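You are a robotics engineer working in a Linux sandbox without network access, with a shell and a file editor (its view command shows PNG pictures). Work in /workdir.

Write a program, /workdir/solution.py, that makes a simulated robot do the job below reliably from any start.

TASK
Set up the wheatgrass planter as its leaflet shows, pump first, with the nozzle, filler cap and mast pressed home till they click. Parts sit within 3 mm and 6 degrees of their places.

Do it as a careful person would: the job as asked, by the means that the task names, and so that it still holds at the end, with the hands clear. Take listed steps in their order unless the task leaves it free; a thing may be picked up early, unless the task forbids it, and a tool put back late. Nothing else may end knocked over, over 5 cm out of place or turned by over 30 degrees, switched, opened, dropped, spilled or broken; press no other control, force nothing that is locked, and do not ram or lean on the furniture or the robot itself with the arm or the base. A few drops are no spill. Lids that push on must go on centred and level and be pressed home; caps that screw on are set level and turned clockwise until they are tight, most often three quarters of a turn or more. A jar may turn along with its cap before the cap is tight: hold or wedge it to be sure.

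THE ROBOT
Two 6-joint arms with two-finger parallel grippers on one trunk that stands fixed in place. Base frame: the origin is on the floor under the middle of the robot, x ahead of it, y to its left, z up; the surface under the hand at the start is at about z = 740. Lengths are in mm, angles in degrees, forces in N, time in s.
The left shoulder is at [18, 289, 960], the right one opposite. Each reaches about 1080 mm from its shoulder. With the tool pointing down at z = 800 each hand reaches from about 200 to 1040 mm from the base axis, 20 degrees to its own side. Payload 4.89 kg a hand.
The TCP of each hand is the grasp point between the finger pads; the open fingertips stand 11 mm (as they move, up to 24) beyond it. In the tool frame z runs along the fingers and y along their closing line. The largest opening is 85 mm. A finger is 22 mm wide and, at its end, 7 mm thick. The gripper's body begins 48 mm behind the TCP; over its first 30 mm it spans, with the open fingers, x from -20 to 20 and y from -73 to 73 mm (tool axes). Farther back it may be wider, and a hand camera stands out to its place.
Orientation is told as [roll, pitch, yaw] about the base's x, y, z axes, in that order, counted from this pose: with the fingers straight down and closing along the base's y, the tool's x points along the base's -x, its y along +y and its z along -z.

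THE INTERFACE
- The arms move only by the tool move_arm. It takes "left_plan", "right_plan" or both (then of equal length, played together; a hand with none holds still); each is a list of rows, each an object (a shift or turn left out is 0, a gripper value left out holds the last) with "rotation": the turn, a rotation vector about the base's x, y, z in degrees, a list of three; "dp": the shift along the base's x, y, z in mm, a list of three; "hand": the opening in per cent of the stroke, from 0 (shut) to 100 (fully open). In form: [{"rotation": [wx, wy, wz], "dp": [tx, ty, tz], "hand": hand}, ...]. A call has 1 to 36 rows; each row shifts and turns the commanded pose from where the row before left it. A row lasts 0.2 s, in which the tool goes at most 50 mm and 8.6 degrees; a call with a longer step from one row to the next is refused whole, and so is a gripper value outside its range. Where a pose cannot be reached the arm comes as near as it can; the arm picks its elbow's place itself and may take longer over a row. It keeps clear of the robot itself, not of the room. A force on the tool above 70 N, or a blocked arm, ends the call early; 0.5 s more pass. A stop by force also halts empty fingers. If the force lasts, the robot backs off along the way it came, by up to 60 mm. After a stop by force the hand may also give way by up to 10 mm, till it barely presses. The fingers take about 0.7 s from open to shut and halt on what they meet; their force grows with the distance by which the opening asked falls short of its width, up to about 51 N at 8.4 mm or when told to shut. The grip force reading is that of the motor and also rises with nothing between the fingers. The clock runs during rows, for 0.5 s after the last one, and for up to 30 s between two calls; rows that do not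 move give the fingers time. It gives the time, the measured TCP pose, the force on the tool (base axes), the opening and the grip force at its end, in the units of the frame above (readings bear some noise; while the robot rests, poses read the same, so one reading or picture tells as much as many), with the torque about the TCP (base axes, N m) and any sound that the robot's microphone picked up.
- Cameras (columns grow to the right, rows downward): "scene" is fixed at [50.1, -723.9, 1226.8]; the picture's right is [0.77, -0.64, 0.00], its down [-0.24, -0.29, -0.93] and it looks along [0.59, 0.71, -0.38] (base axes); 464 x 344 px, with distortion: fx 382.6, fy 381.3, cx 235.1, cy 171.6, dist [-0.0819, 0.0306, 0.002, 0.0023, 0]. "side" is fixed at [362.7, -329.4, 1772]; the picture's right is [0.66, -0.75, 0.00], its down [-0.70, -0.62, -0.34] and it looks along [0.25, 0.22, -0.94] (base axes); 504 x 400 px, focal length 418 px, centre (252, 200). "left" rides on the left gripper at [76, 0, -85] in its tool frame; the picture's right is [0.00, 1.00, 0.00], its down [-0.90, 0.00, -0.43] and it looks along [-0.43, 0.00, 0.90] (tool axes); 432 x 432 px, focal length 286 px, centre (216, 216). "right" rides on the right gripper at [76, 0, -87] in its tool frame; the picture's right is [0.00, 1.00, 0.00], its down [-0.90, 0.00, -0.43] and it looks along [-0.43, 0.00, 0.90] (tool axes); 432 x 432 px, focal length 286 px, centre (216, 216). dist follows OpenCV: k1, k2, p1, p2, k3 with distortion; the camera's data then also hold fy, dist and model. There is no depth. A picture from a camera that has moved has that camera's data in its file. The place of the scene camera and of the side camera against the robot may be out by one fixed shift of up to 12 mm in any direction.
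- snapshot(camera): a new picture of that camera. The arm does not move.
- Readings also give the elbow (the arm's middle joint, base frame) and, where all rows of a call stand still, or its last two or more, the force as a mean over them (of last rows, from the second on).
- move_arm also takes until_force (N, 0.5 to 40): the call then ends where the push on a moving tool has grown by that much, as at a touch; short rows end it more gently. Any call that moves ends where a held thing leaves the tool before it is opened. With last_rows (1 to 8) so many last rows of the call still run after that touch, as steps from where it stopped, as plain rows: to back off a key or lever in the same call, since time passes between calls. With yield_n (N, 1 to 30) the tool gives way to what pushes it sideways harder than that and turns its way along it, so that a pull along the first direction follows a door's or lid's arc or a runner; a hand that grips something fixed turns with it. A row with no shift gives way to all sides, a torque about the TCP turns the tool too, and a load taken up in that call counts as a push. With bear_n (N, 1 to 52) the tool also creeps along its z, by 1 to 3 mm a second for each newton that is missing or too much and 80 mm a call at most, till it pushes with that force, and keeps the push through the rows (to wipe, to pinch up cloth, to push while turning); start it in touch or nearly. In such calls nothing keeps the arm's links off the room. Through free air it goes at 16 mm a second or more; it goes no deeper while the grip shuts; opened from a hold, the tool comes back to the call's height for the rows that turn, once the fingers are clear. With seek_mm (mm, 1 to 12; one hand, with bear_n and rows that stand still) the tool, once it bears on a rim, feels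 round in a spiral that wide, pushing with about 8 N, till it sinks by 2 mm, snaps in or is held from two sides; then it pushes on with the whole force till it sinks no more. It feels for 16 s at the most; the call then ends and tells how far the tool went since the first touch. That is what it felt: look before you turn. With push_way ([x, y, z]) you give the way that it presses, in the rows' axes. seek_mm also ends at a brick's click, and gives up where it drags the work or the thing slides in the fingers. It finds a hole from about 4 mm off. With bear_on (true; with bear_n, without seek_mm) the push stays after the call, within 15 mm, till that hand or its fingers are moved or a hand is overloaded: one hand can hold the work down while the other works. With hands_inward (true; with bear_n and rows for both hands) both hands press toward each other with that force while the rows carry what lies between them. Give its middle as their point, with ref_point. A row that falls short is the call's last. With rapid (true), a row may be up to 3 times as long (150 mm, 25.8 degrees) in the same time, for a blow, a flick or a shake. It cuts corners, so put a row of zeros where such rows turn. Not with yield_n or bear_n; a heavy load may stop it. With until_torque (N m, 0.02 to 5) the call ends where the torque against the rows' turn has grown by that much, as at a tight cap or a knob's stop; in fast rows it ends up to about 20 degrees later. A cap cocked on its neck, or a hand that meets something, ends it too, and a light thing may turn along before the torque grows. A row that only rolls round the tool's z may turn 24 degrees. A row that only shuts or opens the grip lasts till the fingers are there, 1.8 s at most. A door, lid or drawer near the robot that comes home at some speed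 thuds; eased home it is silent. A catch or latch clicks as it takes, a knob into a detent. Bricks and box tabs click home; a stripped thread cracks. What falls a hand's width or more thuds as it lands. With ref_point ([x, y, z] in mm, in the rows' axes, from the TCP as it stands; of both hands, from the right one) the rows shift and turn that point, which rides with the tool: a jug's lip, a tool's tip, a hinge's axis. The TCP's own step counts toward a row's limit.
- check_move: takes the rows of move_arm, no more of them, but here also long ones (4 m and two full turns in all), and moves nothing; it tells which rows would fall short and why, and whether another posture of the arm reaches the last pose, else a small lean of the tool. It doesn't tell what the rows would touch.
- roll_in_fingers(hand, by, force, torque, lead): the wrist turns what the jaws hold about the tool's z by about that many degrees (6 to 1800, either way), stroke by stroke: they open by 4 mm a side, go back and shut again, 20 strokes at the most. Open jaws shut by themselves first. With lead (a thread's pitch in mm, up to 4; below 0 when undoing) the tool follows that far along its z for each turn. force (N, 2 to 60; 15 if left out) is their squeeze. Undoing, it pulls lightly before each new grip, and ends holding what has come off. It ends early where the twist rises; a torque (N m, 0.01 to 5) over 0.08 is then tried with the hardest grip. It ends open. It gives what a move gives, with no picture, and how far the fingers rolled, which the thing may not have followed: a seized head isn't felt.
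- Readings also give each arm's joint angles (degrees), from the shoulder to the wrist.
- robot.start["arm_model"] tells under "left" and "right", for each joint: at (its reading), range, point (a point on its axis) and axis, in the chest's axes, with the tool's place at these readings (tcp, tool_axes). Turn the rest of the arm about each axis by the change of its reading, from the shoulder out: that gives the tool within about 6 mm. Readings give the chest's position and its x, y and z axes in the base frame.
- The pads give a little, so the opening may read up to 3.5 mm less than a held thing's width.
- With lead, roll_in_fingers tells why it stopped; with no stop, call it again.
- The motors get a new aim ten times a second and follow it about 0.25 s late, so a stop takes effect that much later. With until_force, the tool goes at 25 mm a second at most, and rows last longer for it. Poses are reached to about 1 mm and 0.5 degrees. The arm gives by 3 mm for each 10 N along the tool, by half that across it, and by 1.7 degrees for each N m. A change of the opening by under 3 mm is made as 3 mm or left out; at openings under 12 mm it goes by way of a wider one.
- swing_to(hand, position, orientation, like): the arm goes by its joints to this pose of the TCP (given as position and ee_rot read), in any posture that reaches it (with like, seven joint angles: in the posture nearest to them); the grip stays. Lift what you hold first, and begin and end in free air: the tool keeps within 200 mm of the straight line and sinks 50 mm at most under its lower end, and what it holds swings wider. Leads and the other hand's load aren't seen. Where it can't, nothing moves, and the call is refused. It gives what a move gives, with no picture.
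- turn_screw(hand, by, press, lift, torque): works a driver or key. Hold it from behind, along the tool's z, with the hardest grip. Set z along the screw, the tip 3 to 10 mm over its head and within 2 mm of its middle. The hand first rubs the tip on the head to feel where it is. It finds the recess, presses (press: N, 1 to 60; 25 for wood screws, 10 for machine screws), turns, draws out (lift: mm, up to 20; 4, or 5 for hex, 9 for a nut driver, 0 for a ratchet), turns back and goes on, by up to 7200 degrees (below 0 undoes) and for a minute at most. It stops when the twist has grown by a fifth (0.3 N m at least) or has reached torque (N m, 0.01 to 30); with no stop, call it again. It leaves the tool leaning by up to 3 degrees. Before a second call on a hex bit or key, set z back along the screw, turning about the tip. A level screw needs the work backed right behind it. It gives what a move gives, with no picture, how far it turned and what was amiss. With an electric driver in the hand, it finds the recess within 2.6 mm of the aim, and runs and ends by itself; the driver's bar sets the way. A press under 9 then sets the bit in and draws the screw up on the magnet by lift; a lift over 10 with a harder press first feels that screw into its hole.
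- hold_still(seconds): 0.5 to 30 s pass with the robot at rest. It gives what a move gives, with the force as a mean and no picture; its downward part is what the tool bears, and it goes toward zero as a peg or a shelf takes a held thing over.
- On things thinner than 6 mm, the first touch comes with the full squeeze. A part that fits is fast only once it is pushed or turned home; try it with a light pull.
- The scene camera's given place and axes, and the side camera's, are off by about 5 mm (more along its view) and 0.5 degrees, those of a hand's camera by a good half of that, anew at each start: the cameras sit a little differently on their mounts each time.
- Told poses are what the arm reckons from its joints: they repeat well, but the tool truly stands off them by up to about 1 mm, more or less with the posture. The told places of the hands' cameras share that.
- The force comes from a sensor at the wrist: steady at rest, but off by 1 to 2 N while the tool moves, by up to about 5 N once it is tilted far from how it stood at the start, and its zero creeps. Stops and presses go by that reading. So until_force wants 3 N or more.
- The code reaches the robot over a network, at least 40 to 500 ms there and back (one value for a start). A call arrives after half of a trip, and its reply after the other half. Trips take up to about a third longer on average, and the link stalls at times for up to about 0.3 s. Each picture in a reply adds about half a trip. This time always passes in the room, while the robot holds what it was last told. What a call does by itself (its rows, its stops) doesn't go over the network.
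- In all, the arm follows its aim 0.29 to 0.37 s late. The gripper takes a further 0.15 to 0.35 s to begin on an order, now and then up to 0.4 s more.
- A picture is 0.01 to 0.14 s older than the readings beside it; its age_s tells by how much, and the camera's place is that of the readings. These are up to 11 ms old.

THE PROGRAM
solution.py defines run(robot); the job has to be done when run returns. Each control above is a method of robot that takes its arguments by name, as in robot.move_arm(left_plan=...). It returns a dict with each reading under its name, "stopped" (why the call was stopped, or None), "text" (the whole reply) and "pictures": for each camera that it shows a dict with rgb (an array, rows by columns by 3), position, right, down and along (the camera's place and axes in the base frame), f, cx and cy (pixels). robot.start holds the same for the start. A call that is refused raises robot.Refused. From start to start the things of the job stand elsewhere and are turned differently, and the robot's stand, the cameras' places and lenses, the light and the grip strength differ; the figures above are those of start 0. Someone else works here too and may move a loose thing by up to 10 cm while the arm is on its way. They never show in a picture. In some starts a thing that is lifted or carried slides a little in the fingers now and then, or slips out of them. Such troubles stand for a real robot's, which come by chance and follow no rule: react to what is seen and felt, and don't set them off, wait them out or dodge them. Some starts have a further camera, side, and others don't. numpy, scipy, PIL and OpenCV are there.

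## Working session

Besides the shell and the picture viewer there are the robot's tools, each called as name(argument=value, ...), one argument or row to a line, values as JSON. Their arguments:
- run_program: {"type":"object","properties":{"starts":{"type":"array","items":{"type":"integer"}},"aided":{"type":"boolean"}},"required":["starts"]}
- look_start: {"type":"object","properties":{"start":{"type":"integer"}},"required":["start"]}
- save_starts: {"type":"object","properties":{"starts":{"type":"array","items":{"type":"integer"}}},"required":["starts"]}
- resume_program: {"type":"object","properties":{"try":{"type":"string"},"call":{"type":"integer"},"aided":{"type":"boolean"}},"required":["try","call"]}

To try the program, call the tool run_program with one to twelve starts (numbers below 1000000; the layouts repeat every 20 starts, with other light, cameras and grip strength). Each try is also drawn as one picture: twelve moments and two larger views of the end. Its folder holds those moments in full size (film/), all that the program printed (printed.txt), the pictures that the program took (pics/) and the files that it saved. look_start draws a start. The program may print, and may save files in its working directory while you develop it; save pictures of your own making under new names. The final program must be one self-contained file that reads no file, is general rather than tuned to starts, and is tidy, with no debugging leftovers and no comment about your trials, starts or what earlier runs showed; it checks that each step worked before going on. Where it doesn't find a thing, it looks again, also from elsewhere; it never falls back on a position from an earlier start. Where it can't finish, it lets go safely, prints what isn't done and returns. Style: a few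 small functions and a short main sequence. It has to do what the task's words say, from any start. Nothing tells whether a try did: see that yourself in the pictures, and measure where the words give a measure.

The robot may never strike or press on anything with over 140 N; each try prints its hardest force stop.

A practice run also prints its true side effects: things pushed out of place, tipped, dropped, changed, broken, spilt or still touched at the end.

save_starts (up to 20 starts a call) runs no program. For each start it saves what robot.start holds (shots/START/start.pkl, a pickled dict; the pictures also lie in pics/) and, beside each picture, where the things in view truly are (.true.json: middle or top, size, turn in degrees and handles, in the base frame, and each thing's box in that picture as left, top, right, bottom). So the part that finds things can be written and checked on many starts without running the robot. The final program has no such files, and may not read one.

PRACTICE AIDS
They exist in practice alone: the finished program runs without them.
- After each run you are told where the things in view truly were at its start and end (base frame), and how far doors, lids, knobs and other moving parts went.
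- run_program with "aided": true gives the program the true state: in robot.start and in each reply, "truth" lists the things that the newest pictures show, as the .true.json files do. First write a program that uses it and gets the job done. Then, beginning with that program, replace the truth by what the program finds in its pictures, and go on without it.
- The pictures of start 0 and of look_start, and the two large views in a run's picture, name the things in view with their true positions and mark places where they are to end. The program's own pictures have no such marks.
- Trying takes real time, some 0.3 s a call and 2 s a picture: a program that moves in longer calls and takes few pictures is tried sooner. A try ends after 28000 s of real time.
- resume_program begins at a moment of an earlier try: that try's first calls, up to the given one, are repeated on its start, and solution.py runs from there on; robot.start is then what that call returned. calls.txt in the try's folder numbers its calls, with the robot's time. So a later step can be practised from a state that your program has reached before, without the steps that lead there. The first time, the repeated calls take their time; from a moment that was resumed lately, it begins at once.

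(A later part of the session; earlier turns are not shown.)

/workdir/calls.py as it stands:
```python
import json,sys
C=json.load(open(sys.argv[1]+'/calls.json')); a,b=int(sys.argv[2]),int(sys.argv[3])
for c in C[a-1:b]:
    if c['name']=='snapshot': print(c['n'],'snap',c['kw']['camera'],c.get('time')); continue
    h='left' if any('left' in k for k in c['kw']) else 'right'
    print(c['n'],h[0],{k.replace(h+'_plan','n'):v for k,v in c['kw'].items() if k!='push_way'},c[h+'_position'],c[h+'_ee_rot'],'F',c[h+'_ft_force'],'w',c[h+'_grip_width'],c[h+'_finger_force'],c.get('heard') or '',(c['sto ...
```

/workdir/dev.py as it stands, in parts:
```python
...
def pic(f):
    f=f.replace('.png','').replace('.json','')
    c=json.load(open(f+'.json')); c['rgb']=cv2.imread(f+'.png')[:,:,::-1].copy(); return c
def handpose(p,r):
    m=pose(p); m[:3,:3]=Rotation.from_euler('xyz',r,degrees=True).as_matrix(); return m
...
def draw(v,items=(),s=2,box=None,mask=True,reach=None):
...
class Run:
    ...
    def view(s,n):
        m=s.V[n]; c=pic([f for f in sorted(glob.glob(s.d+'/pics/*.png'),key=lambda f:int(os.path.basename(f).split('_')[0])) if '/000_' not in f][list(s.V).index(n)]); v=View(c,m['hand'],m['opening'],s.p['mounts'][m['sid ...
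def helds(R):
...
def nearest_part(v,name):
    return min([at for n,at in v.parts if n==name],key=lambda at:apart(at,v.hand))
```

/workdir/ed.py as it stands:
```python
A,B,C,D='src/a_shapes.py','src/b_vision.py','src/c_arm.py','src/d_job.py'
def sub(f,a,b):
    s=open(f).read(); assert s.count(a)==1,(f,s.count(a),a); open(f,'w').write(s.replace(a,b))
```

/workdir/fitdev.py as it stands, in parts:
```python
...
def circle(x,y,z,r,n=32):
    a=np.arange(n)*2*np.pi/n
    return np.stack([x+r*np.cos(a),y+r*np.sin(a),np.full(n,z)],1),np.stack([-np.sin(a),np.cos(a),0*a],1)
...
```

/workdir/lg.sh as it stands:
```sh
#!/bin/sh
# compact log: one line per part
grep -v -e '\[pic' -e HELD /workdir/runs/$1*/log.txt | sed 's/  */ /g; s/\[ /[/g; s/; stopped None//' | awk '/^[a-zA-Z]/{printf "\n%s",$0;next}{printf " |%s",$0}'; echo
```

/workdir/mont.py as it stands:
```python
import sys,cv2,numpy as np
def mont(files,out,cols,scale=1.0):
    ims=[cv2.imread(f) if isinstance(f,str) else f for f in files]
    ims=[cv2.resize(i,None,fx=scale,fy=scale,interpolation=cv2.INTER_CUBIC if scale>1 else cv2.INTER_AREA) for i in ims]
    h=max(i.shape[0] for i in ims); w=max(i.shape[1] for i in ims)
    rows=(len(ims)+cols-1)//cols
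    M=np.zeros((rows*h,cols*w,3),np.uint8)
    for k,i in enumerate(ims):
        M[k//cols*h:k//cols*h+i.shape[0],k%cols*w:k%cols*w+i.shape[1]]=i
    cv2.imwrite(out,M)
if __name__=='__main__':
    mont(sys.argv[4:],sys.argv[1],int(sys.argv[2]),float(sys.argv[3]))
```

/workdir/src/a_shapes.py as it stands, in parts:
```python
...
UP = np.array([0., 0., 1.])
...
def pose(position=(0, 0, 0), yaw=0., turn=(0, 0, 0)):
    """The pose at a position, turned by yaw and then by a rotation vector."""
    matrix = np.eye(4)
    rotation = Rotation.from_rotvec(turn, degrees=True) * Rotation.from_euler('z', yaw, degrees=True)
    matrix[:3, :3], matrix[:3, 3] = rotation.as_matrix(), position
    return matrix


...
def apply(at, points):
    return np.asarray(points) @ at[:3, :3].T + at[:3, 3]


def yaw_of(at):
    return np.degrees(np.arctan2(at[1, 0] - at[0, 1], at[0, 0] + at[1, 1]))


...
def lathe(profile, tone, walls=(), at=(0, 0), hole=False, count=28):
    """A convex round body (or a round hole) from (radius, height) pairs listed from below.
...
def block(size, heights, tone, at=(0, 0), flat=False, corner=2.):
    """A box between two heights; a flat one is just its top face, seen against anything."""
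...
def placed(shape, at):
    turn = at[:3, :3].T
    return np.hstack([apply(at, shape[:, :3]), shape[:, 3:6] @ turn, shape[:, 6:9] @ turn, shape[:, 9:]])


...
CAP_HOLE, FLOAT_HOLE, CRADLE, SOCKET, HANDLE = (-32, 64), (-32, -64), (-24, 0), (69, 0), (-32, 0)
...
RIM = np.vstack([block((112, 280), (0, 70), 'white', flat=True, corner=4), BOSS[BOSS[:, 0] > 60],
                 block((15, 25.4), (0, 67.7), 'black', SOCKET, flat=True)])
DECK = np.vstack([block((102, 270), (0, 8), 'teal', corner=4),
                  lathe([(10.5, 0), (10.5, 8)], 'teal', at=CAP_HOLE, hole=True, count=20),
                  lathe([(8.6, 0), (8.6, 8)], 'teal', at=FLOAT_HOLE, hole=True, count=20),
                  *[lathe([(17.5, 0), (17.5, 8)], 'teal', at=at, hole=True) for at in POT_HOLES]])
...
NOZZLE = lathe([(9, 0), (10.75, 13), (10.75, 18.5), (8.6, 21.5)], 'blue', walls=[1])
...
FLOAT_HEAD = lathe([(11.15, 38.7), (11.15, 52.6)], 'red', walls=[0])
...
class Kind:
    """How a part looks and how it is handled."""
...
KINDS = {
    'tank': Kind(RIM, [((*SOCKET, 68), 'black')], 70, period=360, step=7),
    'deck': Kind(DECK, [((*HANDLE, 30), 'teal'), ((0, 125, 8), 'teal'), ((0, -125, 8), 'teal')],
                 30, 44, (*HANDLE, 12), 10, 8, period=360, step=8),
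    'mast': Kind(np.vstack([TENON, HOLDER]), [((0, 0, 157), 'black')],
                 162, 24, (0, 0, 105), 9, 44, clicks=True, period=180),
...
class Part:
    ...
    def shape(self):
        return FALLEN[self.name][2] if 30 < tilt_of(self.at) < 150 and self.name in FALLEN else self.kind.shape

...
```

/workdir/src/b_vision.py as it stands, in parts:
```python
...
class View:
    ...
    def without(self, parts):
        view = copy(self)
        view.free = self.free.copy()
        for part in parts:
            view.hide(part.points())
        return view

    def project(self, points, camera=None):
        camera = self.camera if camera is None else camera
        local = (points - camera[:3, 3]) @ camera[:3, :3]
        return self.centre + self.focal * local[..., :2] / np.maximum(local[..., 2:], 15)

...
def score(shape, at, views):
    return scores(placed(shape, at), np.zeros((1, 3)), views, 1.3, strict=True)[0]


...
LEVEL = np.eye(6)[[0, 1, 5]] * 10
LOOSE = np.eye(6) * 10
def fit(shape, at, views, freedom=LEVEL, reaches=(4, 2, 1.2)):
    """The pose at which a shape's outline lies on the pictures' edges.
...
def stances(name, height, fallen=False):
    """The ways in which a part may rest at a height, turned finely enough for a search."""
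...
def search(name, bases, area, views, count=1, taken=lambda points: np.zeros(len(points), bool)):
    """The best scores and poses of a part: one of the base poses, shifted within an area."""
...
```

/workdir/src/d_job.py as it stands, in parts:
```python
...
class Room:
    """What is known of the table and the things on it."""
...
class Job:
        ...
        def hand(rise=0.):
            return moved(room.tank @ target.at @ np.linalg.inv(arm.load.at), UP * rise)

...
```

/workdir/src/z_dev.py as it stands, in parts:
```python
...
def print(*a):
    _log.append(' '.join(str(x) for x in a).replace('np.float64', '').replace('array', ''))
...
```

run_program(
  starts=[25,24,27,33,34,26],
  aided=true,
)

```text
start 25: the program ran to its end; ended at 771 s after 334 calls; force stops 1, the hardest at 70 N; side effects: none; picture: runs/017_start25/film.png
truly, at the start (base frame, mm): black water pump middle [788.0, -97.0, 759.0], turned 125.0 degrees; teal planter deck middle [782.0, 84.0, 755.0], turned -90.0 degrees; black net pot middle [753.0, -185.0, 761.0], turned 176.0 degrees; brown seed pod middle [514.0, 92.0, 764.0], turned 53.0 degrees; clear dome middle [560.0, 365.0, 757.0], turned -48.0 degrees; black net pot middle [574.0, -102.0, 761.0], turned -107.0 degrees; brown seed pod middle [375.0, 60.0, 764.0], turned -48.0 degrees; clear dome middle [428.0, 125.0, 757.0], turned 126.0 degrees; black net pot middle [823.0, -166.0, 761.0], turned -106.0 degrees; brown seed pod middle [636.0, -92.0, 764.0], turned -102.0 degrees; clear dome middle [462.0, 378.0, 757.0], turned 124.0 degrees; black net pot middle [402.0, -128.0, 761.0], turned 68.0 degrees; brown seed pod middle [841.0, -271.0, 764.0], turned 118.0 degrees; clear dome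 middle [510.0, 176.0, 757.0], turned 145.0 degrees; red level float middle [682.0, -174.0, 767.0], turned -162.0 degrees; white lamp hood middle [821.0, 396.0, 750.0], turned -174.0 degrees
truly, at the end (base frame, mm): black water pump middle [601.0, 97.0, 764.0], turned 90.0 degrees; teal planter deck middle [624.0, 98.0, 817.0], turned -90.0 degrees; black net pot middle [638.0, 3.0, 801.0], turned 146.0 degrees; brown seed pod middle [636.0, 194.0, 807.0], turned -37.0 degrees; clear dome middle [638.0, 130.0, 830.0], turned -18.0 degrees; black net pot middle [637.0, 194.0, 801.0], turned -158.0 degrees; brown seed pod middle [638.0, 131.0, 807.0], turned -128.0 degrees; clear dome middle [637.0, 3.0, 830.0], turned 117.0 degrees; black net pot middle [637.0, 66.0, 801.0], turned -106.0 degrees; brown seed pod middle [638.0, 66.0, 807.0], turned 179.0 degrees; clear dome middle [636.0, 194.0, 830.0], turned 79.0 degrees; black net pot middle [638.0, 130.0, 801.0], turned -2.0 degrees; brown seed pod middle [638.0, 3.0, 807.0], turned 47.0 degrees; clear dome middle [637.0, 66.0, 830.0], turned 101.0 degrees; red level float middle [592.0, 34.0, 799.0], turned -161.0 degrees; white lamp hood middle [660.0, 98.0, 920.0], turned -90.0 degrees
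  seated 0.92 [-0.1  0.4]
The planter is set up. | calls 334 real 1286 s

start 24: the program ran to its end; ended at 569 s after 289 calls; force stops 0; side effects: none; picture: runs/017_start24/film.png
truly, at the start (base frame, mm): black water pump middle [572.0, -144.0, 759.0], turned -13.0 degrees; teal planter deck middle [737.0, 38.0, 755.0], turned -91.0 degrees; black net pot middle [498.0, -171.0, 761.0], turned 15.0 degrees; brown seed pod middle [494.0, -260.0, 764.0], turned 144.0 degrees; clear dome middle [356.0, 241.0, 757.0], turned -147.0 degrees; black net pot middle [584.0, -223.0, 761.0], turned 31.0 degrees; brown seed pod middle [570.0, -290.0, 764.0], turned 60.0 degrees; clear dome middle [595.0, 326.0, 757.0], turned -12.0 degrees; black net pot middle [867.0, -282.0, 761.0], turned -7.0 degrees; brown seed pod middle [739.0, -175.0, 764.0], turned -24.0 degrees; clear dome middle [446.0, 61.0, 757.0], turned 0.0 degrees; black net pot middle [307.0, -81.0, 761.0], turned -154.0 degrees; brown seed pod middle [629.0, -134.0, 764.0], turned -99.0 degrees; clear dome middle [576.0, 240.0, 757.0], turned -172.0 degrees; red level float middle [749.0, -309.0, 767.0], turned -3.0 degrees; white lamp hood middle [870.0, 376.0, 750.0], turned -147.0 degrees
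truly, at the end (base frame, mm): black water pump middle [552.0, 50.0, 764.0], turned -90.0 degrees; teal planter deck middle [575.0, 50.0, 817.0], turned -90.0 degrees; black net pot middle [588.0, 81.0, 801.0], turned -65.0 degrees; brown seed pod middle [588.0, 17.0, 807.0], turned 173.0 degrees; clear dome middle [588.0, 82.0, 830.0], turned 167.0 degrees; black net pot middle [588.0, 17.0, 801.0], turned 1.0 degrees; brown seed pod middle [587.0, -47.0, 807.0], turned 89.0 degrees; clear dome middle [588.0, 145.0, 830.0], turned -58.0 degrees; black net pot middle [588.0, -47.0, 801.0], turned -8.0 degrees; brown seed pod middle [588.0, 82.0, 807.0], turned -24.0 degrees; clear dome middle [588.0, -47.0, 830.0], turned 0.0 degrees; black net pot middle [589.0, 145.0, 801.0], turned 125.0 degrees; brown seed pod middle [589.0, 144.0, 807.0], turned -40.0 degrees; clear dome middle [588.0, 17.0, 830.0], turned -117.0 degrees; red level float middle [542.0, -14.0, 799.0], turned 87.0 degrees; white lamp hood middle [870.0, 376.0, 750.0], turned -147.0 degrees
  spot cap [((0.3), ([1014.,  425.,  749.]), 64)]
Stopped: the cap is not to be seen. Not fitted: cap, mast, hood | calls 289 real 875 s

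start 27: the program ran to its end; ended at 721 s after 333 calls; force stops 0; side effects: none; picture: runs/017_start27/film.png
truly, at the start (base frame, mm): black water pump middle [507.0, -164.0, 759.0], turned -11.0 degrees; teal planter deck middle [735.0, 97.0, 755.0], turned -88.0 degrees; black net pot middle [474.0, -81.0, 761.0], turned -105.0 degrees; brown seed pod middle [351.0, -96.0, 764.0], turned -37.0 degrees; clear dome middle [431.0, 161.0, 757.0], turned 136.0 degrees; black net pot middle [730.0, -194.0, 761.0], turned -54.0 degrees; brown seed pod middle [756.0, -81.0, 764.0], turned 124.0 degrees; clear dome middle [759.0, 311.0, 757.0], turned 179.0 degrees; black net pot middle [423.0, 21.0, 761.0], turned -85.0 degrees; brown seed pod middle [428.0, -243.0, 764.0], turned 114.0 degrees; clear dome middle [454.0, 361.0, 757.0], turned -21.0 degrees; black net pot middle [571.0, -120.0, 761.0], turned 76.0 degrees; brown seed pod middle [845.0, -205.0, 764.0], turned 45.0 degrees; clear dome middle [410.0, 275.0, 757.0], turned 76.0 degrees; red level float middle [588.0, -181.0, 767.0], turned -98.0 degrees; white lamp hood middle [755.0, 396.0, 750.0], turned 180.0 degrees
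truly, at the end (base frame, mm): black water pump middle [553.0, 101.0, 764.0], turned -90.0 degrees; teal planter deck middle [577.0, 101.0, 817.0], turned -90.0 degrees; black net pot middle [591.0, 132.0, 801.0], turned -103.0 degrees; brown seed pod middle [590.0, 132.0, 807.0], turned -37.0 degrees; clear dome middle [704.0, -13.0, 757.0], turned 80.0 degrees; black net pot middle [591.0, 5.0, 801.0], turned -44.0 degrees; brown seed pod middle [591.0, 197.0, 807.0], turned 124.0 degrees; clear dome middle [590.0, 132.0, 830.0], turned 99.0 degrees; black net pot middle [591.0, 196.0, 801.0], turned 171.0 degrees; brown seed pod middle [591.0, 4.0, 807.0], turned 118.0 degrees; clear dome middle [590.0, 196.0, 830.0], turned -46.0 degrees; black net pot middle [592.0, 69.0, 801.0], turned 125.0 degrees; brown seed pod middle [592.0, 69.0, 807.0], turned 45.0 degrees; clear dome middle [592.0, 69.0, 830.0], turned 48.0 degrees; red level float middle [545.0, 36.0, 799.0], turned -81.0 degrees; white lamp hood middle [612.0, 101.0, 920.0], turned -90.0 degrees
  seated 1.00 [2.4 1.6]
The planter is set up. | calls 333 real 1155 s

start 33: the program ran to its end; ended at 672 s after 303 calls; force stops 0; side effects: none; picture: runs/017_start33/film.png
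truly, at the start (base frame, mm): black water pump middle [707.0, -203.0, 759.0], turned -112.0 degrees; teal planter deck middle [799.0, 79.0, 755.0], turned -93.0 degrees; black net pot middle [661.0, -115.0, 761.0], turned -19.0 degrees; brown seed pod middle [813.0, -109.0, 764.0], turned 120.0 degrees; clear dome middle [394.0, 270.0, 757.0], turned -77.0 degrees; black net pot middle [481.0, 6.0, 761.0], turned 160.0 degrees; brown seed pod middle [443.0, -64.0, 764.0], turned -153.0 degrees; clear dome middle [418.0, 100.0, 757.0], turned -83.0 degrees; black net pot middle [487.0, 83.0, 761.0], turned 80.0 degrees; brown seed pod middle [729.0, -131.0, 764.0], turned 162.0 degrees; clear dome middle [574.0, 292.0, 757.0], turned -135.0 degrees; black net pot middle [583.0, -118.0, 761.0], turned 128.0 degrees; brown seed pod middle [806.0, -261.0, 764.0], turned -114.0 degrees; clear dome middle [523.0, 393.0, 757.0], turned 2.0 degrees; red level float middle [799.0, -170.0, 767.0], turned 74.0 degrees; white lamp hood middle [887.0, 320.0, 750.0], turned 179.0 degrees
truly, at the end (base frame, mm): black water pump middle [601.0, 101.0, 764.0], turned -90.0 degrees; teal planter deck middle [626.0, 100.0, 817.0], turned -90.0 degrees; black net pot middle [640.0, 69.0, 801.0], turned -54.0 degrees; brown seed pod middle [640.0, 132.0, 807.0], turned 120.0 degrees; clear dome middle [639.0, 68.0, 830.0], turned -107.0 degrees; black net pot middle [639.0, 132.0, 801.0], turned 120.0 degrees; brown seed pod middle [640.0, 196.0, 807.0], turned -153.0 degrees; clear dome middle [639.0, 4.0, 830.0], turned -83.0 degrees; black net pot middle [640.0, 196.0, 801.0], turned 80.0 degrees; brown seed pod middle [640.0, 68.0, 807.0], turned -167.0 degrees; clear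 dome middle [639.0, 133.0, 830.0], turned -40.0 degrees; black net pot middle [639.0, 4.0, 801.0], turned 88.0 degrees; brown seed pod middle [640.0, 5.0, 807.0], turned -24.0 degrees; clear dome middle [640.0, 196.0, 830.0], turned -43.0 degrees; red level float middle [594.0, 36.0, 799.0], turned 74.0 degrees; white lamp hood middle [661.0, 100.0, 920.0], turned -90.0 degrees
  seated 0.98 [-0.4  0.3]
The planter is set up. | calls 303 real 1006 s

start 34: the program ran to its end; ended at 621 s after 305 calls; force stops 0; side effects: none; picture: runs/017_start34/film.png
truly, at the start (base frame, mm): black water pump middle [1008.0, -220.0, 759.0], turned 53.0 degrees; teal planter deck middle [828.0, 105.0, 755.0], turned -91.0 degrees; black net pot middle [519.0, 182.0, 761.0], turned 83.0 degrees; brown seed pod middle [616.0, -99.0, 764.0], turned 8.0 degrees; clear dome middle [426.0, 142.0, 757.0], turned -62.0 degrees; black net pot middle [480.0, -95.0, 761.0], turned 144.0 degrees; brown seed pod middle [570.0, -266.0, 764.0], turned -16.0 degrees; clear dome middle [804.0, 340.0, 757.0], turned -88.0 degrees; black net pot middle [566.0, -27.0, 761.0], turned -112.0 degrees; brown seed pod middle [788.0, -207.0, 764.0], turned 66.0 degrees; clear dome middle [844.0, 278.0, 757.0], turned 2.0 degrees; black net pot middle [588.0, -199.0, 761.0], turned -2.0 degrees; brown seed pod middle [888.0, -107.0, 764.0], turned -122.0 degrees; clear dome middle [431.0, 283.0, 757.0], turned 103.0 degrees; red level float middle [695.0, -190.0, 767.0], turned 90.0 degrees; white lamp hood middle [957.0, 377.0, 750.0], turned 175.0 degrees
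truly, at the end (base frame, mm): black water pump middle [650.0, 99.0, 764.0], turned 90.0 degrees; teal planter deck middle [676.0, 99.0, 817.0], turned -90.0 degrees; black net pot middle [690.0, 195.0, 801.0], turned 83.0 degrees; brown seed pod middle [691.0, 195.0, 807.0], turned 8.0 degrees; clear dome middle [690.0, 3.0, 830.0], turned -62.0 degrees; black net pot middle [691.0, 67.0, 801.0], turned 144.0 degrees; brown seed pod middle [690.0, 3.0, 807.0], turned -6.0 degrees; clear dome middle [691.0, 195.0, 830.0], turned -42.0 degrees; black net pot middle [691.0, 131.0, 801.0], turned -112.0 degrees; brown seed pod middle [691.0, 67.0, 807.0], turned 66.0 degrees; clear dome middle [691.0, 66.0, 830.0], turned 66.0 degrees; black net pot middle [691.0, 3.0, 801.0], turned -31.0 degrees; brown seed pod middle [691.0, 130.0, 807.0], turned -121.0 degrees; clear dome middle [690.0, 130.0, 830.0], turned 148.0 degrees; red level float middle [487.0, 247.0, 767.0], turned 117.0 degrees; white lamp hood middle [957.0, 377.0, 750.0], turned 175.0 degrees
Stopped: the float does not go into its seat. Not fitted: float, cap, mast, hood
  aside 0.00 [480. 249. 740.] 0 0 | calls 305 real 1178 s

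start 26: the program ran to its end; ended at 196 s after 67 calls; force stops 1, the hardest at 70 N; side effects: none; picture: runs/017_start26/film.png
truly, at the start (base frame, mm): black water pump middle [500.0, -143.0, 759.0], turned -35.0 degrees; teal planter deck middle [734.0, 77.0, 755.0], turned -91.0 degrees; black net pot middle [435.0, 54.0, 761.0], turned -70.0 degrees; brown seed pod middle [470.0, -11.0, 764.0], turned -15.0 degrees; clear dome middle [544.0, 268.0, 757.0], turned 45.0 degrees; black net pot middle [846.0, -324.0, 761.0], turned 94.0 degrees; brown seed pod middle [635.0, -303.0, 764.0], turned 95.0 degrees; clear dome middle [415.0, 259.0, 757.0], turned 78.0 degrees; black net pot middle [668.0, -158.0, 761.0], turned 104.0 degrees; brown seed pod middle [833.0, -240.0, 764.0], turned 98.0 degrees; clear dome middle [417.0, 334.0, 757.0], turned 46.0 degrees; black net pot middle [722.0, -255.0, 761.0], turned -134.0 degrees; brown seed pod middle [608.0, -256.0, 764.0], turned 79.0 degrees; clear dome middle [446.0, 121.0, 757.0], turned 3.0 degrees; red level float middle [563.0, -208.0, 767.0], turned 162.0 degrees; white lamp hood middle [872.0, 350.0, 750.0], turned -3.0 degrees
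truly, at the end (base frame, mm): black water pump middle [552.0, 49.0, 764.0], turned -90.0 degrees; teal planter deck middle [734.0, 77.0, 755.0], turned -91.0 degrees; black net pot middle [435.0, 54.0, 761.0], turned -70.0 degrees; brown seed pod middle [470.0, -11.0, 764.0], turned -15.0 degrees; clear dome middle [544.0, 268.0, 757.0], turned 45.0 degrees; black net pot middle [846.0, -324.0, 761.0], turned 94.0 degrees; brown seed pod middle [635.0, -303.0, 764.0], turned 95.0 degrees; clear dome middle [415.0, 259.0, 757.0], turned 78.0 degrees; black net pot middle [668.0, -158.0, 761.0], turned 104.0 degrees; brown seed pod middle [833.0, -240.0, 764.0], turned 98.0 degrees; clear dome middle [417.0, 334.0, 757.0], turned 46.0 degrees; black net pot middle [722.0, -255.0, 761.0], turned -134.0 degrees; brown seed pod middle [608.0, -256.0, 764.0], turned 79.0 degrees; clear dome middle [446.0, 121.0, 757.0], turned 3.0 degrees; red level float middle [563.0, -208.0, 767.0], turned 162.0 degrees; white lamp hood middle [872.0, 350.0, 750.0], turned -3.0 degrees
    [64 heard None; stopped stopped in row 16 (right hand): the force on the tool passed its limit at 70 N (the readings are from after the stop); the commanded pose is now the measured one]
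Stopped: the right arm did not get where it was sent. Not fitted: nozzle, deck, pot, pot, pot, pot, pod, pod, pod, pod, dome, dome, dome, dome, float, cap, mast, hood | calls 67 real 290 s
```

```bash
cd /workdir && cat > odd.sh <<'E'
#!/bin/sh
# only the parts whose log shows something unusual
for r in "$@"; do echo "== $r"; ./lg.sh $r | grep -E 'spot|aside|failed|dropped|stopped|Stopped|seek|top press|touch False|Trace|Error|no click|close.*close' | sed 's/((/(/g; s/(\[/[/g; s/\])/]/g' | cut -c1-${W:-1100}; done
E
chmod +x odd.sh; ./odd.sh 017_start25 017_start24 017_start27 017_start33 017_start34 017_start26
```

```text
== 017_start25
pot (14, -32, 40) | plan 0.14 lean 0 | pot close [(0.15), [6.2, 23.1], 0)] | spot pot [(0.99), [772., -156., 740.], 0)] | plan 0.13 lean 0 | pot close [(0.99), [-0.4, 0.2], 0)] | held 0.63 0.63 -0.4 | planter 0.85 [0.4 -1.2] 0.0 | touch True [0.3 0.1 -0.3] | planter 0.87 [-0.2 0.2] 0.1 | seated 0.99 [0.8 -0.6]
float (-32, -64, 32) | plan 0.00 lean 0 | float close [(0.99), [-1.4, 0.3], 0)] | held 0.94 0.96 0.1 | planter 0.85 [1.3 -1.2] 0.4 | touch True [-0.5 0.6 36.8] | press {} False [-0.6 0.9 9.2] | held 1.00 1.00 -0.2 | [255 heard None; stopped stopped in row 10 (right hand): it sank and bears again, or is held from two sides; the commanded pose is now the measured one] | press {'seek_mm': 4} False [-3.6 -0.6 -0.3] | planter 0.93 [-1. -0.9] 0.3 | seated 0.94 [-1.4 -0.7]
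cap (-32, 64, 62) | plan 0.46 lean 8 | cap close [(0.84), [-0.3, -2.1], 0)] | held 0.54 0.59 0.2 | planter 0.78 [0.4 0.9] 0.0 | touch True [0.5 0.5 8. ] | press {} False [-1.3 1.7 3.3] | held 0.50 0.52 1.9 | press {'seek_mm': 4} False [-6.6 -0.1 3. ] | held 0.57 0.54 2.0 | planter 0.90 [-1. -1.6] 0.2 | held 0.14 0.51 2.5 | planter 0.85 [0.4 0.2] 0.3 | touch True [0.2 0.5 4.3] | press {} False [-0.8 1.4 1.2] | [295 heard snap; stopped stopped in row 1 (right hand): the force on the tool passed its limit at 70 N (the readings are from after the stop); the commanded pose is now the measured one] | top press True [2. -0. -0.3] | planter 0.96 [0.2 -0. ] 0.2 | seated 0.63 [-0.7 -0.3]
hood (69, 0, 170) | plan 0.09 lean 0 | hood close [(0.36), [-6.4, -0.9], 0)] | spot hood [(0.89), [825., 363., 740.], 0)] | plan 0.09 lean 0 | hood close [(0.86), [0.3, 0.1], 0)] | held 0.32 0.28 0.1 | touch True [0.5 0.3 0.1] | seated 0.92 [-0.1 0.4]
== 017_start24
pump (-24, 0, 5) | plan 0.59 lean 0 | pump close [(0.74), [0. , -1.2], 0)] | held 0.61 0.64 1.6 | planter 0.93 [-0.2 -0.6] -0.0 | touch True [0.3 -0.2 5.8] | press {} False [-0.4 0.5 5.2] | held 0.16 0.20 1.1 | [52 heard None; stopped stopped in row 10 (right hand): it sank and bears again, or is held from two sides; the commanded pose is now the measured one] | press {'seek_mm': 4} False [-0.6 0.9 0. ] | planter 0.95 [0.2 0.1] -0.0 | seated 0.76 [-0.9 -0.5]
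float (-32, -64, 32) | plan 0.06 lean 0 | float close [(1.0), [0.5, 1.4], 0)] | held 0.24 0.93 -2.5 | planter 0.77 [1.8 -2. ] 0.6 | touch True [-0.5 -0.1 35.4] | press {} False [-0.3 0.1 35.3] | held 0.91 0.93 0.3 | [248 heard None; stopped stopped in row 10 (right hand): it sank and bears again, or is held from two sides; the commanded pose is now the measured one] | press {'seek_mm': 4} False [-2.3 2.2 -3. ] | planter 0.96 [-0.8 0.1] 0.0 | seated 0.86 [-1.6 0.1]
cap (-32, 64, 62) | spot cap [(0.32), [742., -431., 749.], 64)] | spot cap [(0.3), [1014., 425., 749.], 64)]
Stopped: the cap is not to be seen. Not fitted: cap, mast, hood
== 017_start27
pot (14, 96, 40) | plan 0.00 lean 0 | pot close [(0.79), [-0. , -0.7], 0)] | [124 heard None; stopped stopped in row 5 (right hand): the held thing left the tool; the commanded pose is now the measured one] | dropped at [421. 19. 869.] | spot pot [(0.46), [481., -168., 752.], 72), (0.2), [556., 122., 853.], 180)] | plan 0.12 lean 22 | pot close [(0.64), [20.9, 30.9], 72)] | plan 0.07 lean 17 | pot close [(0.61), [0.1, -0.3], 72)] | aside 0.13 [420. -21. 740.] 0 55 | [139 heard None; stopped stopped in row 29 (right hand): the held thing left the tool; the commanded pose is now the measured one] | dropped at [426. -26. 785.] | spot pot [(0.66), [427., -37., 752.], 72), (0.26), [583., 113., 822.], 72)] | plan 0.15 lean 17 | pot close [(0.61), [-0.1, -0.5], 72)] | aside 0.08 [420. -21. 740.] 0 55 | plan 0.00 lean 0 | pot close [(0.91), [-0.3, 0.6], 0)] | held 0.20 0.34 1.0 | planter 0.77 [-0.1 0.4] -0.1 | touch True [-0.3 -0.4 -0.3] | planter 0.85 [0.1 -0.3] -0.0 | seated 0.97 [0.2 -1.1]
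hood (69, 0, 170) | plan 0.08 lean 0 | hood close [(0.81), [0.6, -0.7], 0)] | held 0.33 0.33 0.1 | touch True [1.3 -0.1 17.2] | press {} False [1.9 0.2 15.2] | held 0.25 0.25 0.6 | press {'seek_mm': 4} False [10.6 -0. 0.8] | seated 1.00 [2.4 1.6]
== 017_start33
pot (14, -32, 40) | plan 0.03 lean 0 | pot close [] | spot pot [(0.96), [564., -120., 740.], 0), (0.26), [640., 8., 822.], 72)] | plan 0.02 lean 0 | pot close [(0.95), [-0.1, -0.1], 0)] | held 0.69 0.64 -0.4 | planter 0.90 [-0.1 -0.4] 0.1 | touch True [0.4 0.6 -0.3] | planter 0.91 [0.1 0.2] 0.0 | seated 0.99 [-0.3 1.4]
== 017_start34
pump (-24, 0, 5) | plan 1.42 lean 24 | pump close [(0.8), [-1.6, 0.5], 0)] | aside 0.04 [450. -231. 740.] 0 24 | plan 0.03 lean 0 | pump close [(0.84), [-0.1, -2.1], 0)] | held 0.62 0.80 -2.0 | planter 0.99 [-0.4 0.3] 0.1 | touch True [0.9 -0.5 3.6] | press {} False [1.6 0.1 -2.5] | planter 0.96 [0.1 -0.2] 0.1 | seated 0.83 [-1.1 -0.2]
float (-32, -64, 32) | plan 0.01 lean 0 | float close [(1.0), [-0.7, 0.8], 0)] | held 1.00 1.00 0.3 | planter 0.81 [-0.1 -0.2] 0.2 | touch True [0. 0.1 37.9] | press {} False [-0.1 0.3 37.8] | held 0.97 1.00 0.7 | press {'seek_mm': 4} False [0.2 -2.1 33.2] | held 0.12 1.00 4.7 | planter 0.80 [-0.5 0.5] 0.0 | held 0.10 0.93 4.1 | planter 0.67 [1.1 -0.6] 0.9 | touch True [0.3 -0.8 33.1] | press {} False [0.3 -0.3 32.9] | held 0.00 0.99 5.3 | press {'seek_mm': 4} False [0.5 -2.4 29.5] | held 0.00 1.00 7.8 | planter 0.80 [-1. 0.5] 0.1 | held 0.00 1.00 7.6 | planter 0.67 [0.6 -0. ] 0.7 | touch True [0.2 -0.7 28.6] | press {} False [0.1 -0.5 28.6] | held 0.00 1.00 8.4 | press {'seek_mm': 4} False [2.4 -3.5 24.9] | held 0.01 1.00 12.1 | planter 0.80 [-0.7 -0.3] 0.1
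Stopped: the float does not go into its seat. Not fitted: float, cap, mast, hood | aside 0.00 [480. 249. 740.] 0 0
== 017_start26
nozzle (-24, 0, 33) | plan 0.19 lean 0 | nozzle close [(1.0), [0.6, 0.4], 0)] | grip failed [0.2 -0. 20.1] | spot nozzle [(1.0), [894., -192., 739.], 0)] | plan 0.21 lean 0 | [64 heard None; stopped stopped in row 16 (right hand): the force on the tool passed its limit at 70 N (the readings are from after the stop); the commanded pose is now the measured one]
Stopped: the right arm did not get where it was sent. Not fitted: nozzle, deck, pot, pot, pot, pot, pod, pod, pod, pod, dome, dome, dome, dome, float, cap, mast, hood
```

```bash
cd /workdir && export OMP_NUM_THREADS=1 OPENBLAS_NUM_THREADS=1 && python3 calls.py runs/017_start26 52 66 | cut -c1-200; cat > t21.py <<'E'
from dev import *
R=Run('017_start26'); ns=[n for n in R.V if n>50]; print(ns)
ims=[]
for n in ns[-4:]:
    v=R.view(n); im=draw(v,[(NOZZLE,nearest_part(v,'nozzle'))] if any(k=='nozzle' for k,_ in v.parts) else [],1)
    for u,w in v.project(R.p['clutter']*(1,1,0)+UP*740):
        if 0<u<432 and 0<w<432: cv2.circle(im,(int(u),int(w)),1,(255,0,255),-1)
    ims.append(im)
mont(ims[-3:],'v/a.png',3,1.1)
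E
python3 t21.py
```

```text
52 r {'n': 6} [551.3, 49.2, 927.2] [-0.2, -0.1, 0.1] F [-0.4, 0.0, -0.6] w 44.0 0.1   153.7
53 snap right None
54 r {'n': 36} [894.0, -192.3, 867.4] [0.1, 0.0, 80.2] F [0.3, -0.1, -0.2] w 37.2 0.0   163.4
55 r {'n': 4} [893.9, -191.9, 796.6] [-0.1, -0.1, 80.3] F [-0.5, -0.2, 0.5] w 37.2 0.1   165.6
56 snap right None
57 r {'n': 1} [895.3, -191.6, 796.8] [-0.1, -0.1, 80.3] F [-1.0, -0.1, 0.9] w 37.2 0.0   167.8
58 r {'n': 7, 'until_force': 5} [895.1, -191.3, 790.5] [-0.2, -0.2, 80.3] F [-0.3, 0.1, 0.0] w 37.2 0.1  stopped in row 4 (right hand): the force 169.6
59 r {'n': 1} [894.8, -191.4, 797.9] [-0.1, -0.2, 80.3] F [0.0, -0.2, -0.4] w 37.2 0.1   170.9
60 r {'n': 24} [904.2, -251.9, 979.4] [0.1, 0.2, 0.0] F [-0.1, 0.1, 0.1] w 84.8 0.2   177.0
61 snap right None
62 r {'n': 10} [884.8, -138.5, 979.5] [0.1, 0.2, 0.0] F [-0.4, 0.0, 0.1] w 84.8 0.0   181.1
63 snap right None
64 r {'n': 16} [892.8, -192.0, 806.2] [0.5, 0.3, 0.3] F [-1.8, -0.4, 2.4] w 37.2 0.0  stopped in row 16 (right hand): the forc 187.2
65 r {'n': 1} [892.5, -191.4, 804.1] [0.6, -0.6, 0.5] F [-10.6, -2.5, 11.0] w 37.2 0.1   188.5
66 r {'n': 6} [893.3, -191.6, 977.5] [-0.2, 0.0, -0.2] F [-0.5, -0.3, -0.5] w 37.2 0.0   190.9
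[53, 56, 61, 63]
```

View /workdir/v/a.png

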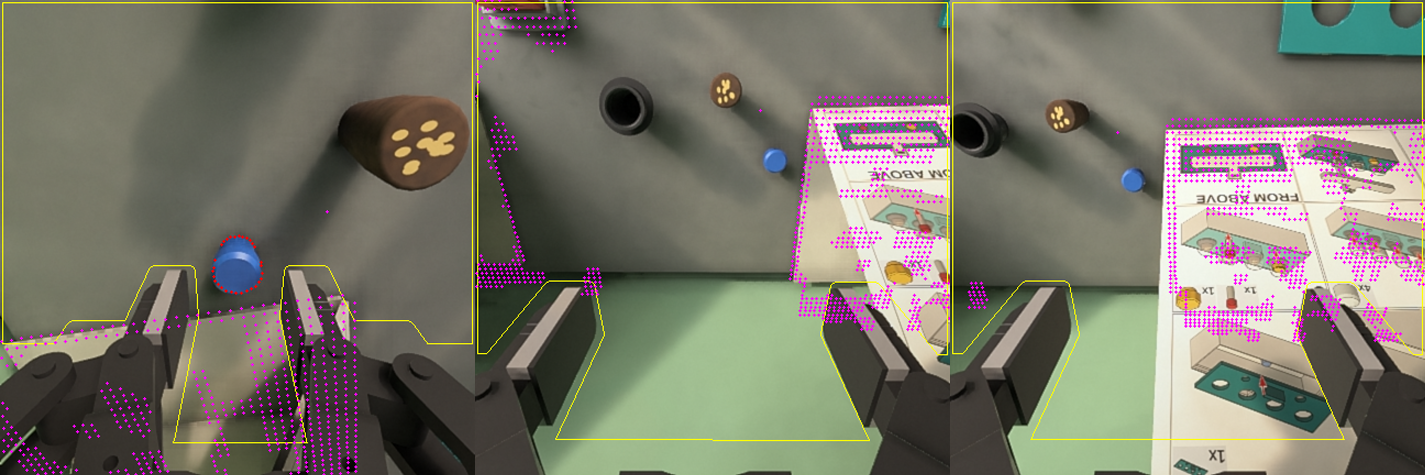

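```bash
cd /workdir && export OMP_NUM_THREADS=1 OPENBLAS_NUM_THREADS=1 && ls runs/017_start26/film | head -20 && python3 - <<'E'
import cv2,glob
from mont import mont
a=cv2.imread('runs/017_start26/pics/000_scene.png'); 
fs=sorted(glob.glob('runs/017_start26/film/*'))
b=cv2.imread(fs[-3]); print(b.shape)
mont([cv2.resize(a,None,fx=1.6,fy=1.6,interpolation=cv2.INTER_CUBIC),cv2.resize(b,(742,int(742*b.shape[0]/b.shape[1])))],'v/a.png',2)
E
```

```text
00_0s.png
01_13s.png
02_28s.png
03_41s.png
04_55s.png
05_69s.png
06_78s.png
07_91s.png
08_135s.png
09_151s.png
10_177s.png
11_196s.png
(400, 640, 3)
```

View /workdir/v/a.png

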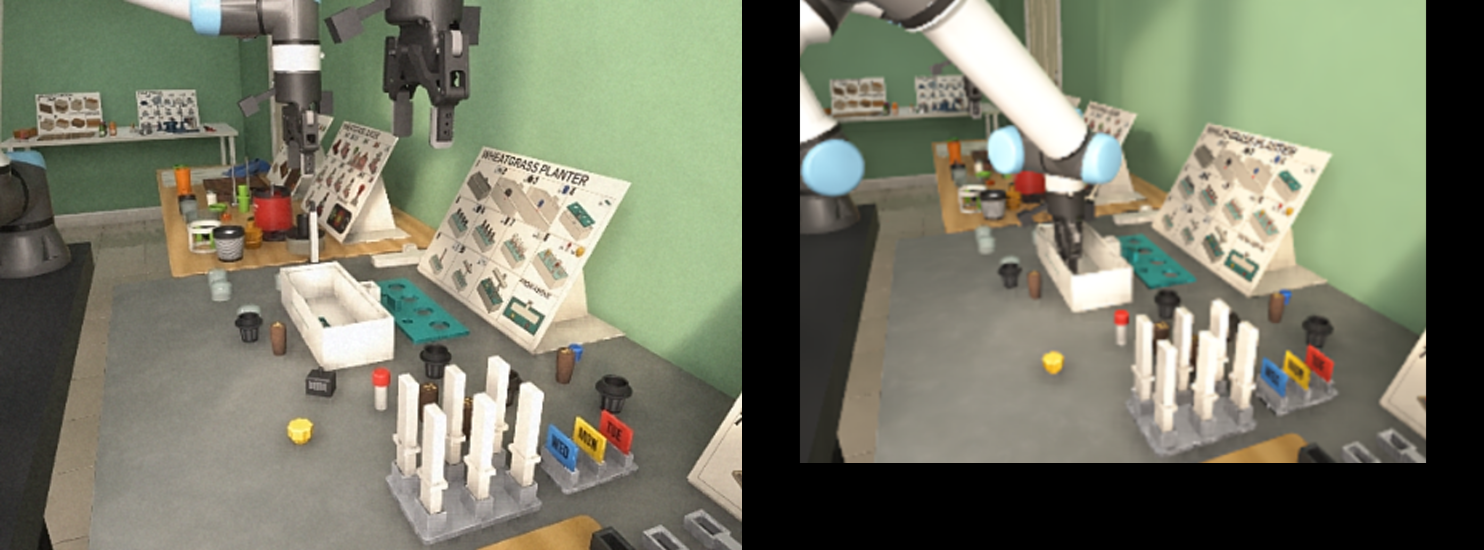

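```bash
cd /workdir && export OMP_NUM_THREADS=1 OPENBLAS_NUM_THREADS=1 && cat cam.py | head -40 && cat > t22.py <<'E'
from dev import *
c=pic('runs/017_start26/pics/000_scene'); K=np.array([[c['f'],0,c['cx']],[0,c.get('fy',c['f']),c['cy']],[0,0,1]])
def ray(u,v):
    x,y=cv2.undistortPoints(np.array([[[u/1.6,v/1.6]]]),K,np.array(c['dist']))[0,0]
    return x*np.array(c['right'])+y*np.array(c['down'])+np.array(c['along'])
P=np.array(c['position'])
def onz(u,v,z=740): r=ray(u,v); return P+r*(z-P[2])/r[2]
def ony(u,v,y): r=ray(u,v); return P+r*(y-P[1])/r[1]
a,b=onz(532,352),onz(418,270); print(a,b,onz(632,334)); print(ony(630,182,a[1]),ony(485,146,b[1]))
E
python3 t22.py
```

```text
import json,cv2,numpy as np
def load(f):
    f=f.replace('.png','').replace('.json','')
    c=json.load(open(f+'.json'))
    for k in('position','right','down','along'): c[k]=np.array(c[k],float)
    c['rgb']=cv2.imread(f+'.png')[:,:,::-1].copy()
    return c
def ray(c,u,v):
    d=c['along']+c['right']*(u-c['cx'])/c['f']+c['down']*(v-c['cy'])/c['f']
    return d/np.linalg.norm(d)
def onz(c,u,v,z):
    d=ray(c,u,v); return c['position']+d*(z-c['position'][2])/d[2]
def proj(c,P):
    q=np.asarray(P,float)-c['position']; z=q@c['along']
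    return np.stack([c['cx']+c['f']*(q@c['right'])/z,c['cy']+c['f']*(q@c['down'])/z],-1)
def tri(obs):
    A=np.zeros((3,3));b=np.zeros(3)
    for c,u,v in obs:
        d=ray(c,u,v);M=np.eye(3)-np.outer(d,d);A+=M;b+=M@c['position']
    P=np.linalg.solve(A,b)
    return P.round(1),[np.round(proj(c,P)-(u,v),1).tolist() for c,u,v in obs]
def ortho(c,x0,x1,y0,y1,z,s):
    # top view: picture up = +x, picture left = +y
    xs=x1-np.arange(int((x1-x0)*s))/s; ys=y1-np.arange(int((y1-y0)*s))/s
    X,Y=np.meshgrid(xs,ys,indexing='ij')
    uv=proj(c,np.stack([X,Y,np.full_like(X,z)],-1)).astype(np.float32)
    return cv2.remap(c['rgb'],uv[...,0]-.5,uv[...,1]-.5,cv2.INTER_CUBIC)
[ 849.83546729 -128.7389493   740.        ] [849.2916932  305.33514311 740.        ] [1052.8694822  -136.08025043  740.        ]
[1005.80133631 -128.7389493  1007.34146913] [1005.53346527  305.33514311 1011.9600464 ]
```

```bash
cd /workdir && export OMP_NUM_THREADS=1 OPENBLAS_NUM_THREADS=1 && cat > t23.py <<'E'
from dev import *
import dev
from multiprocessing import Pool
def leaf(w): return placed(block((312,w),(-1,0),'white',(156,0),flat=True),pose(turn=(0,-60,0)))
L=leaf(434); L=L[L[:,2]<150]
KINDS['leaflet']=Kind(L,[((1.5,-200,2.6),'white'),((1.5,200,2.6),'white')],270,period=360,step=8)
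def one(r):
    R=Run(r); ns=list(R.V); views=[R.view(n) for n in ns[:4]+ns[8:12]]; tb=R.p['table']; t0=time.time()
    P=R.view(ns[16]).parts if len(ns)>16 else [('deck',pose((790,150,tb)))]; deck=[a for n,a in P if n=='deck'][0]
    h=search('leaflet',[b for b in stances('leaflet',tb) if abs(yaw_of(b))<25],Room.AREA,views,2)
    at=h[0][1]; ws=[]
    for w in range(414,456,3):
        S=leaf(w); S=S[S[:,2]<150]; a=fit(S,at,views,LEVEL,(8,4,2)); ws.append((score(S,a,views),w,a))
    s,w,a=max(ws,key=lambda x:x[0])
    if r=='017_start26': mont([draw(v,[(leaf(w),a)],1) for v in (views[2],views[3],views[6],views[7])],'v/a.png',4,.85)
    return '%s %s | w %d %.2f at %s yaw %.1f rel deck %s %.0fs'%(r,[round(float(x[0]),2) for x in h],w,s,a[:2,3].round(),yaw_of(a),(a-deck)[:2,3].round(),time.time()-t0)
if __name__=='__main__':
    with Pool(2) as p: print('\n'.join(p.map(one,['017_start24','017_start25','017_start26','017_start27','017_start33','017_start34','012_start23','012_start28','012_start29','012_start32','014_start30'])))
E
python3 t23.py
```

```text
017_start24 [0.71, 0.53] | w 423 0.91 at [815.  17.] yaw 1.5 rel deck [ 77. -20.] 9s
017_start25 [0.81, 0.63] | w 420 0.96 at [874.  75.] yaw 1.3 rel deck [91. -9.] 14s
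017_start26 [0.81, 0.7] | w 420 1.00 at [839.  53.] yaw 0.4 rel deck [104. -24.] 13s
017_start27 [0.78, 0.67] | w 423 0.96 at [814. 119.] yaw -1.0 rel deck [80. 22.] 15s
017_start33 [0.83, 0.63] | w 420 0.99 at [882.  36.] yaw 0.3 rel deck [ 83. -45.] 15s
017_start34 [0.81, 0.68] | w 420 0.94 at [933.  87.] yaw -1.6 rel deck [105. -18.] 15s
012_start23 [0.79, 0.73] | w 420 0.97 at [883.  86.] yaw 1.2 rel deck [86. 11.] 15s
012_start28 [0.77, 0.62] | w 423 0.90 at [834.  -4.] yaw 1.2 rel deck [102. -11.] 13s
012_start29 [0.78, 0.6] | w 420 0.96 at [812.  42.] yaw 1.2 rel deck [72. -8.] 14s
012_start32 [0.81, 0.59] | w 420 0.97 at [872. 117.] yaw -2.5 rel deck [89. 22.] 13s
014_start30 [0.77, 0.74] | w 423 0.90 at [875. 117.] yaw -3.2 rel deck [ 85. -33.] 19s
```

View /workdir/v/a.png

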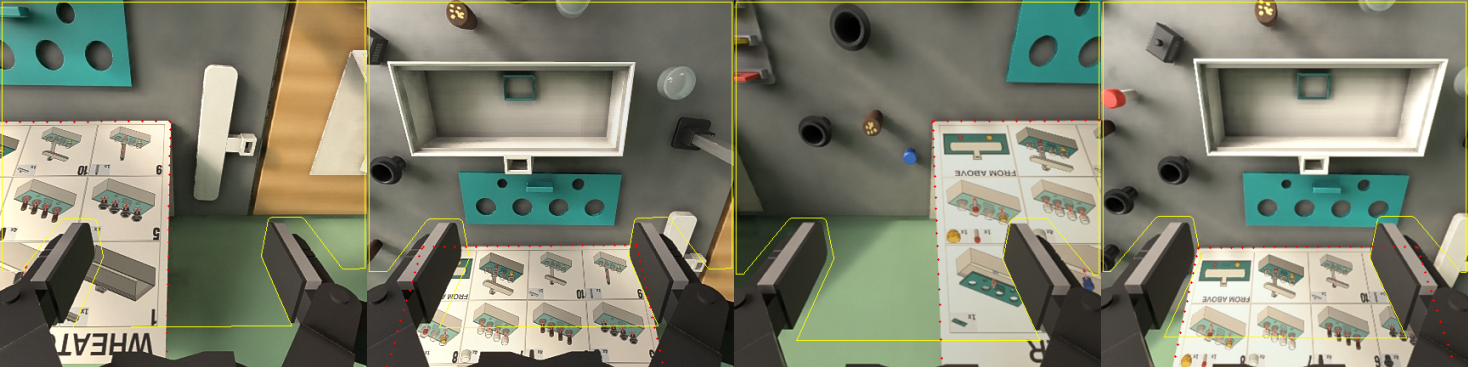

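```bash
cd /workdir && export OMP_NUM_THREADS=1 OPENBLAS_NUM_THREADS=1
cat > t24.py <<'E'
from dev import *
ims=[]
for r in ('017_start34','017_start25','017_start24','017_start27','017_start33'):
    R=Run(r); H=[h for h in helds(R) if h[0]=='float']; _,n,held=H[0]; v=R.view(n)
    tank=[at for k,at in v.parts if k=='tank'][0]; fl=v.hand@held
    v2=v.without([Part('float',fl)]+[Part(k,a) for k,a in v.parts if k in('pot','pod','dome')])
    both=np.vstack([RIM,placed(DECK,pose(UP*62))]); hole=lathe([(8.6,62),(8.6,70)],'teal',at=FLOAT_HOLE,hole=True,count=40)
    P=lambda at: apply(at,(*FLOAT_HOLE,70))[:2]
    tb=fit(both,tank,[v2]); td=fit(placed(DECK,pose(UP*62)),tank,[v2]); tr=fit(RIM,tank,[v2]); th=fit(hole,tank,[v2],LEVEL[:2])
    c=[c for c in R.calls if c['n']>n and 'until_force' in c['kw']][0]; s=v.name if 0 else R.V[n]['side']
    at=handpose(c[s+'_position'],c[s+'_ee_rot'])@held
    fx=fit(FLOAT_HEAD,fl,[v],LOOSE[:3],(3,1.5))
    print(r,s,'yaw %.0f'%yaw_of(v.hand),'rel. to both: prior',(P(tank)-P(tb)).round(1),'deck',(P(td)-P(tb)).round(1),'rim',(P(tr)-P(tb)).round(1),'hole',(P(th)-P(tb)).round(1),'float at touch',(at[:2,3]-P(tb)).round(1),'z',at[2,3].round(),'inhand',(fx-fl)[:3,3].round(1))
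    ims.append(draw(v2,[(both,tb),(FLOAT_HEAD,fl)],2,(0,60,432,340),reach=1.5))
mont(ims[:4],'v/a.png',2,.85)
E
python3 t24.py
```

```text
017_start34 right yaw 0 rel. to both: prior [-0.4  0.5] deck [ 0.3 -0.5] rim [-0.8  0.5] hole [ 0.1 -0.7] float at touch [0.  0.1] z 810.0 inhand [ 1.2 -0.9 -1.4]
017_start25 right yaw -0 rel. to both: prior [-1.8  1.5] deck [ 0.5 -0.2] rim [-1.1  1.3] hole [ 0.5 -0.4] float at touch [-0.4  0.7] z 808.0 inhand [ 1.5 -0.6 -2.2]
017_start24 right yaw -0 rel. to both: prior [-2.5  2.4] deck [ 0.2 -0.1] rim [-2.   1.4] hole [0.4 0.1] float at touch [-0.8 -0.3] z 810.0 inhand [-0.3 -1.  -2.2]
017_start27 right yaw 0 rel. to both: prior [-0.5  0.9] deck [0.3 0.3] rim [-0.7  0. ] hole [ 0.6 -0.5] float at touch [-0.  -0.6] z 772.0 inhand [ 0.1 -1.4 -1.5]
017_start33 right yaw 0 rel. to both: prior [-0.1 -0.9] deck [ 0.2 -0.2] rim [-0.6  0.3] hole [-0.  -0.3] float at touch [-0.7 -0.2] z 772.0 inhand [ 0.8  0.9 -1.1]
```

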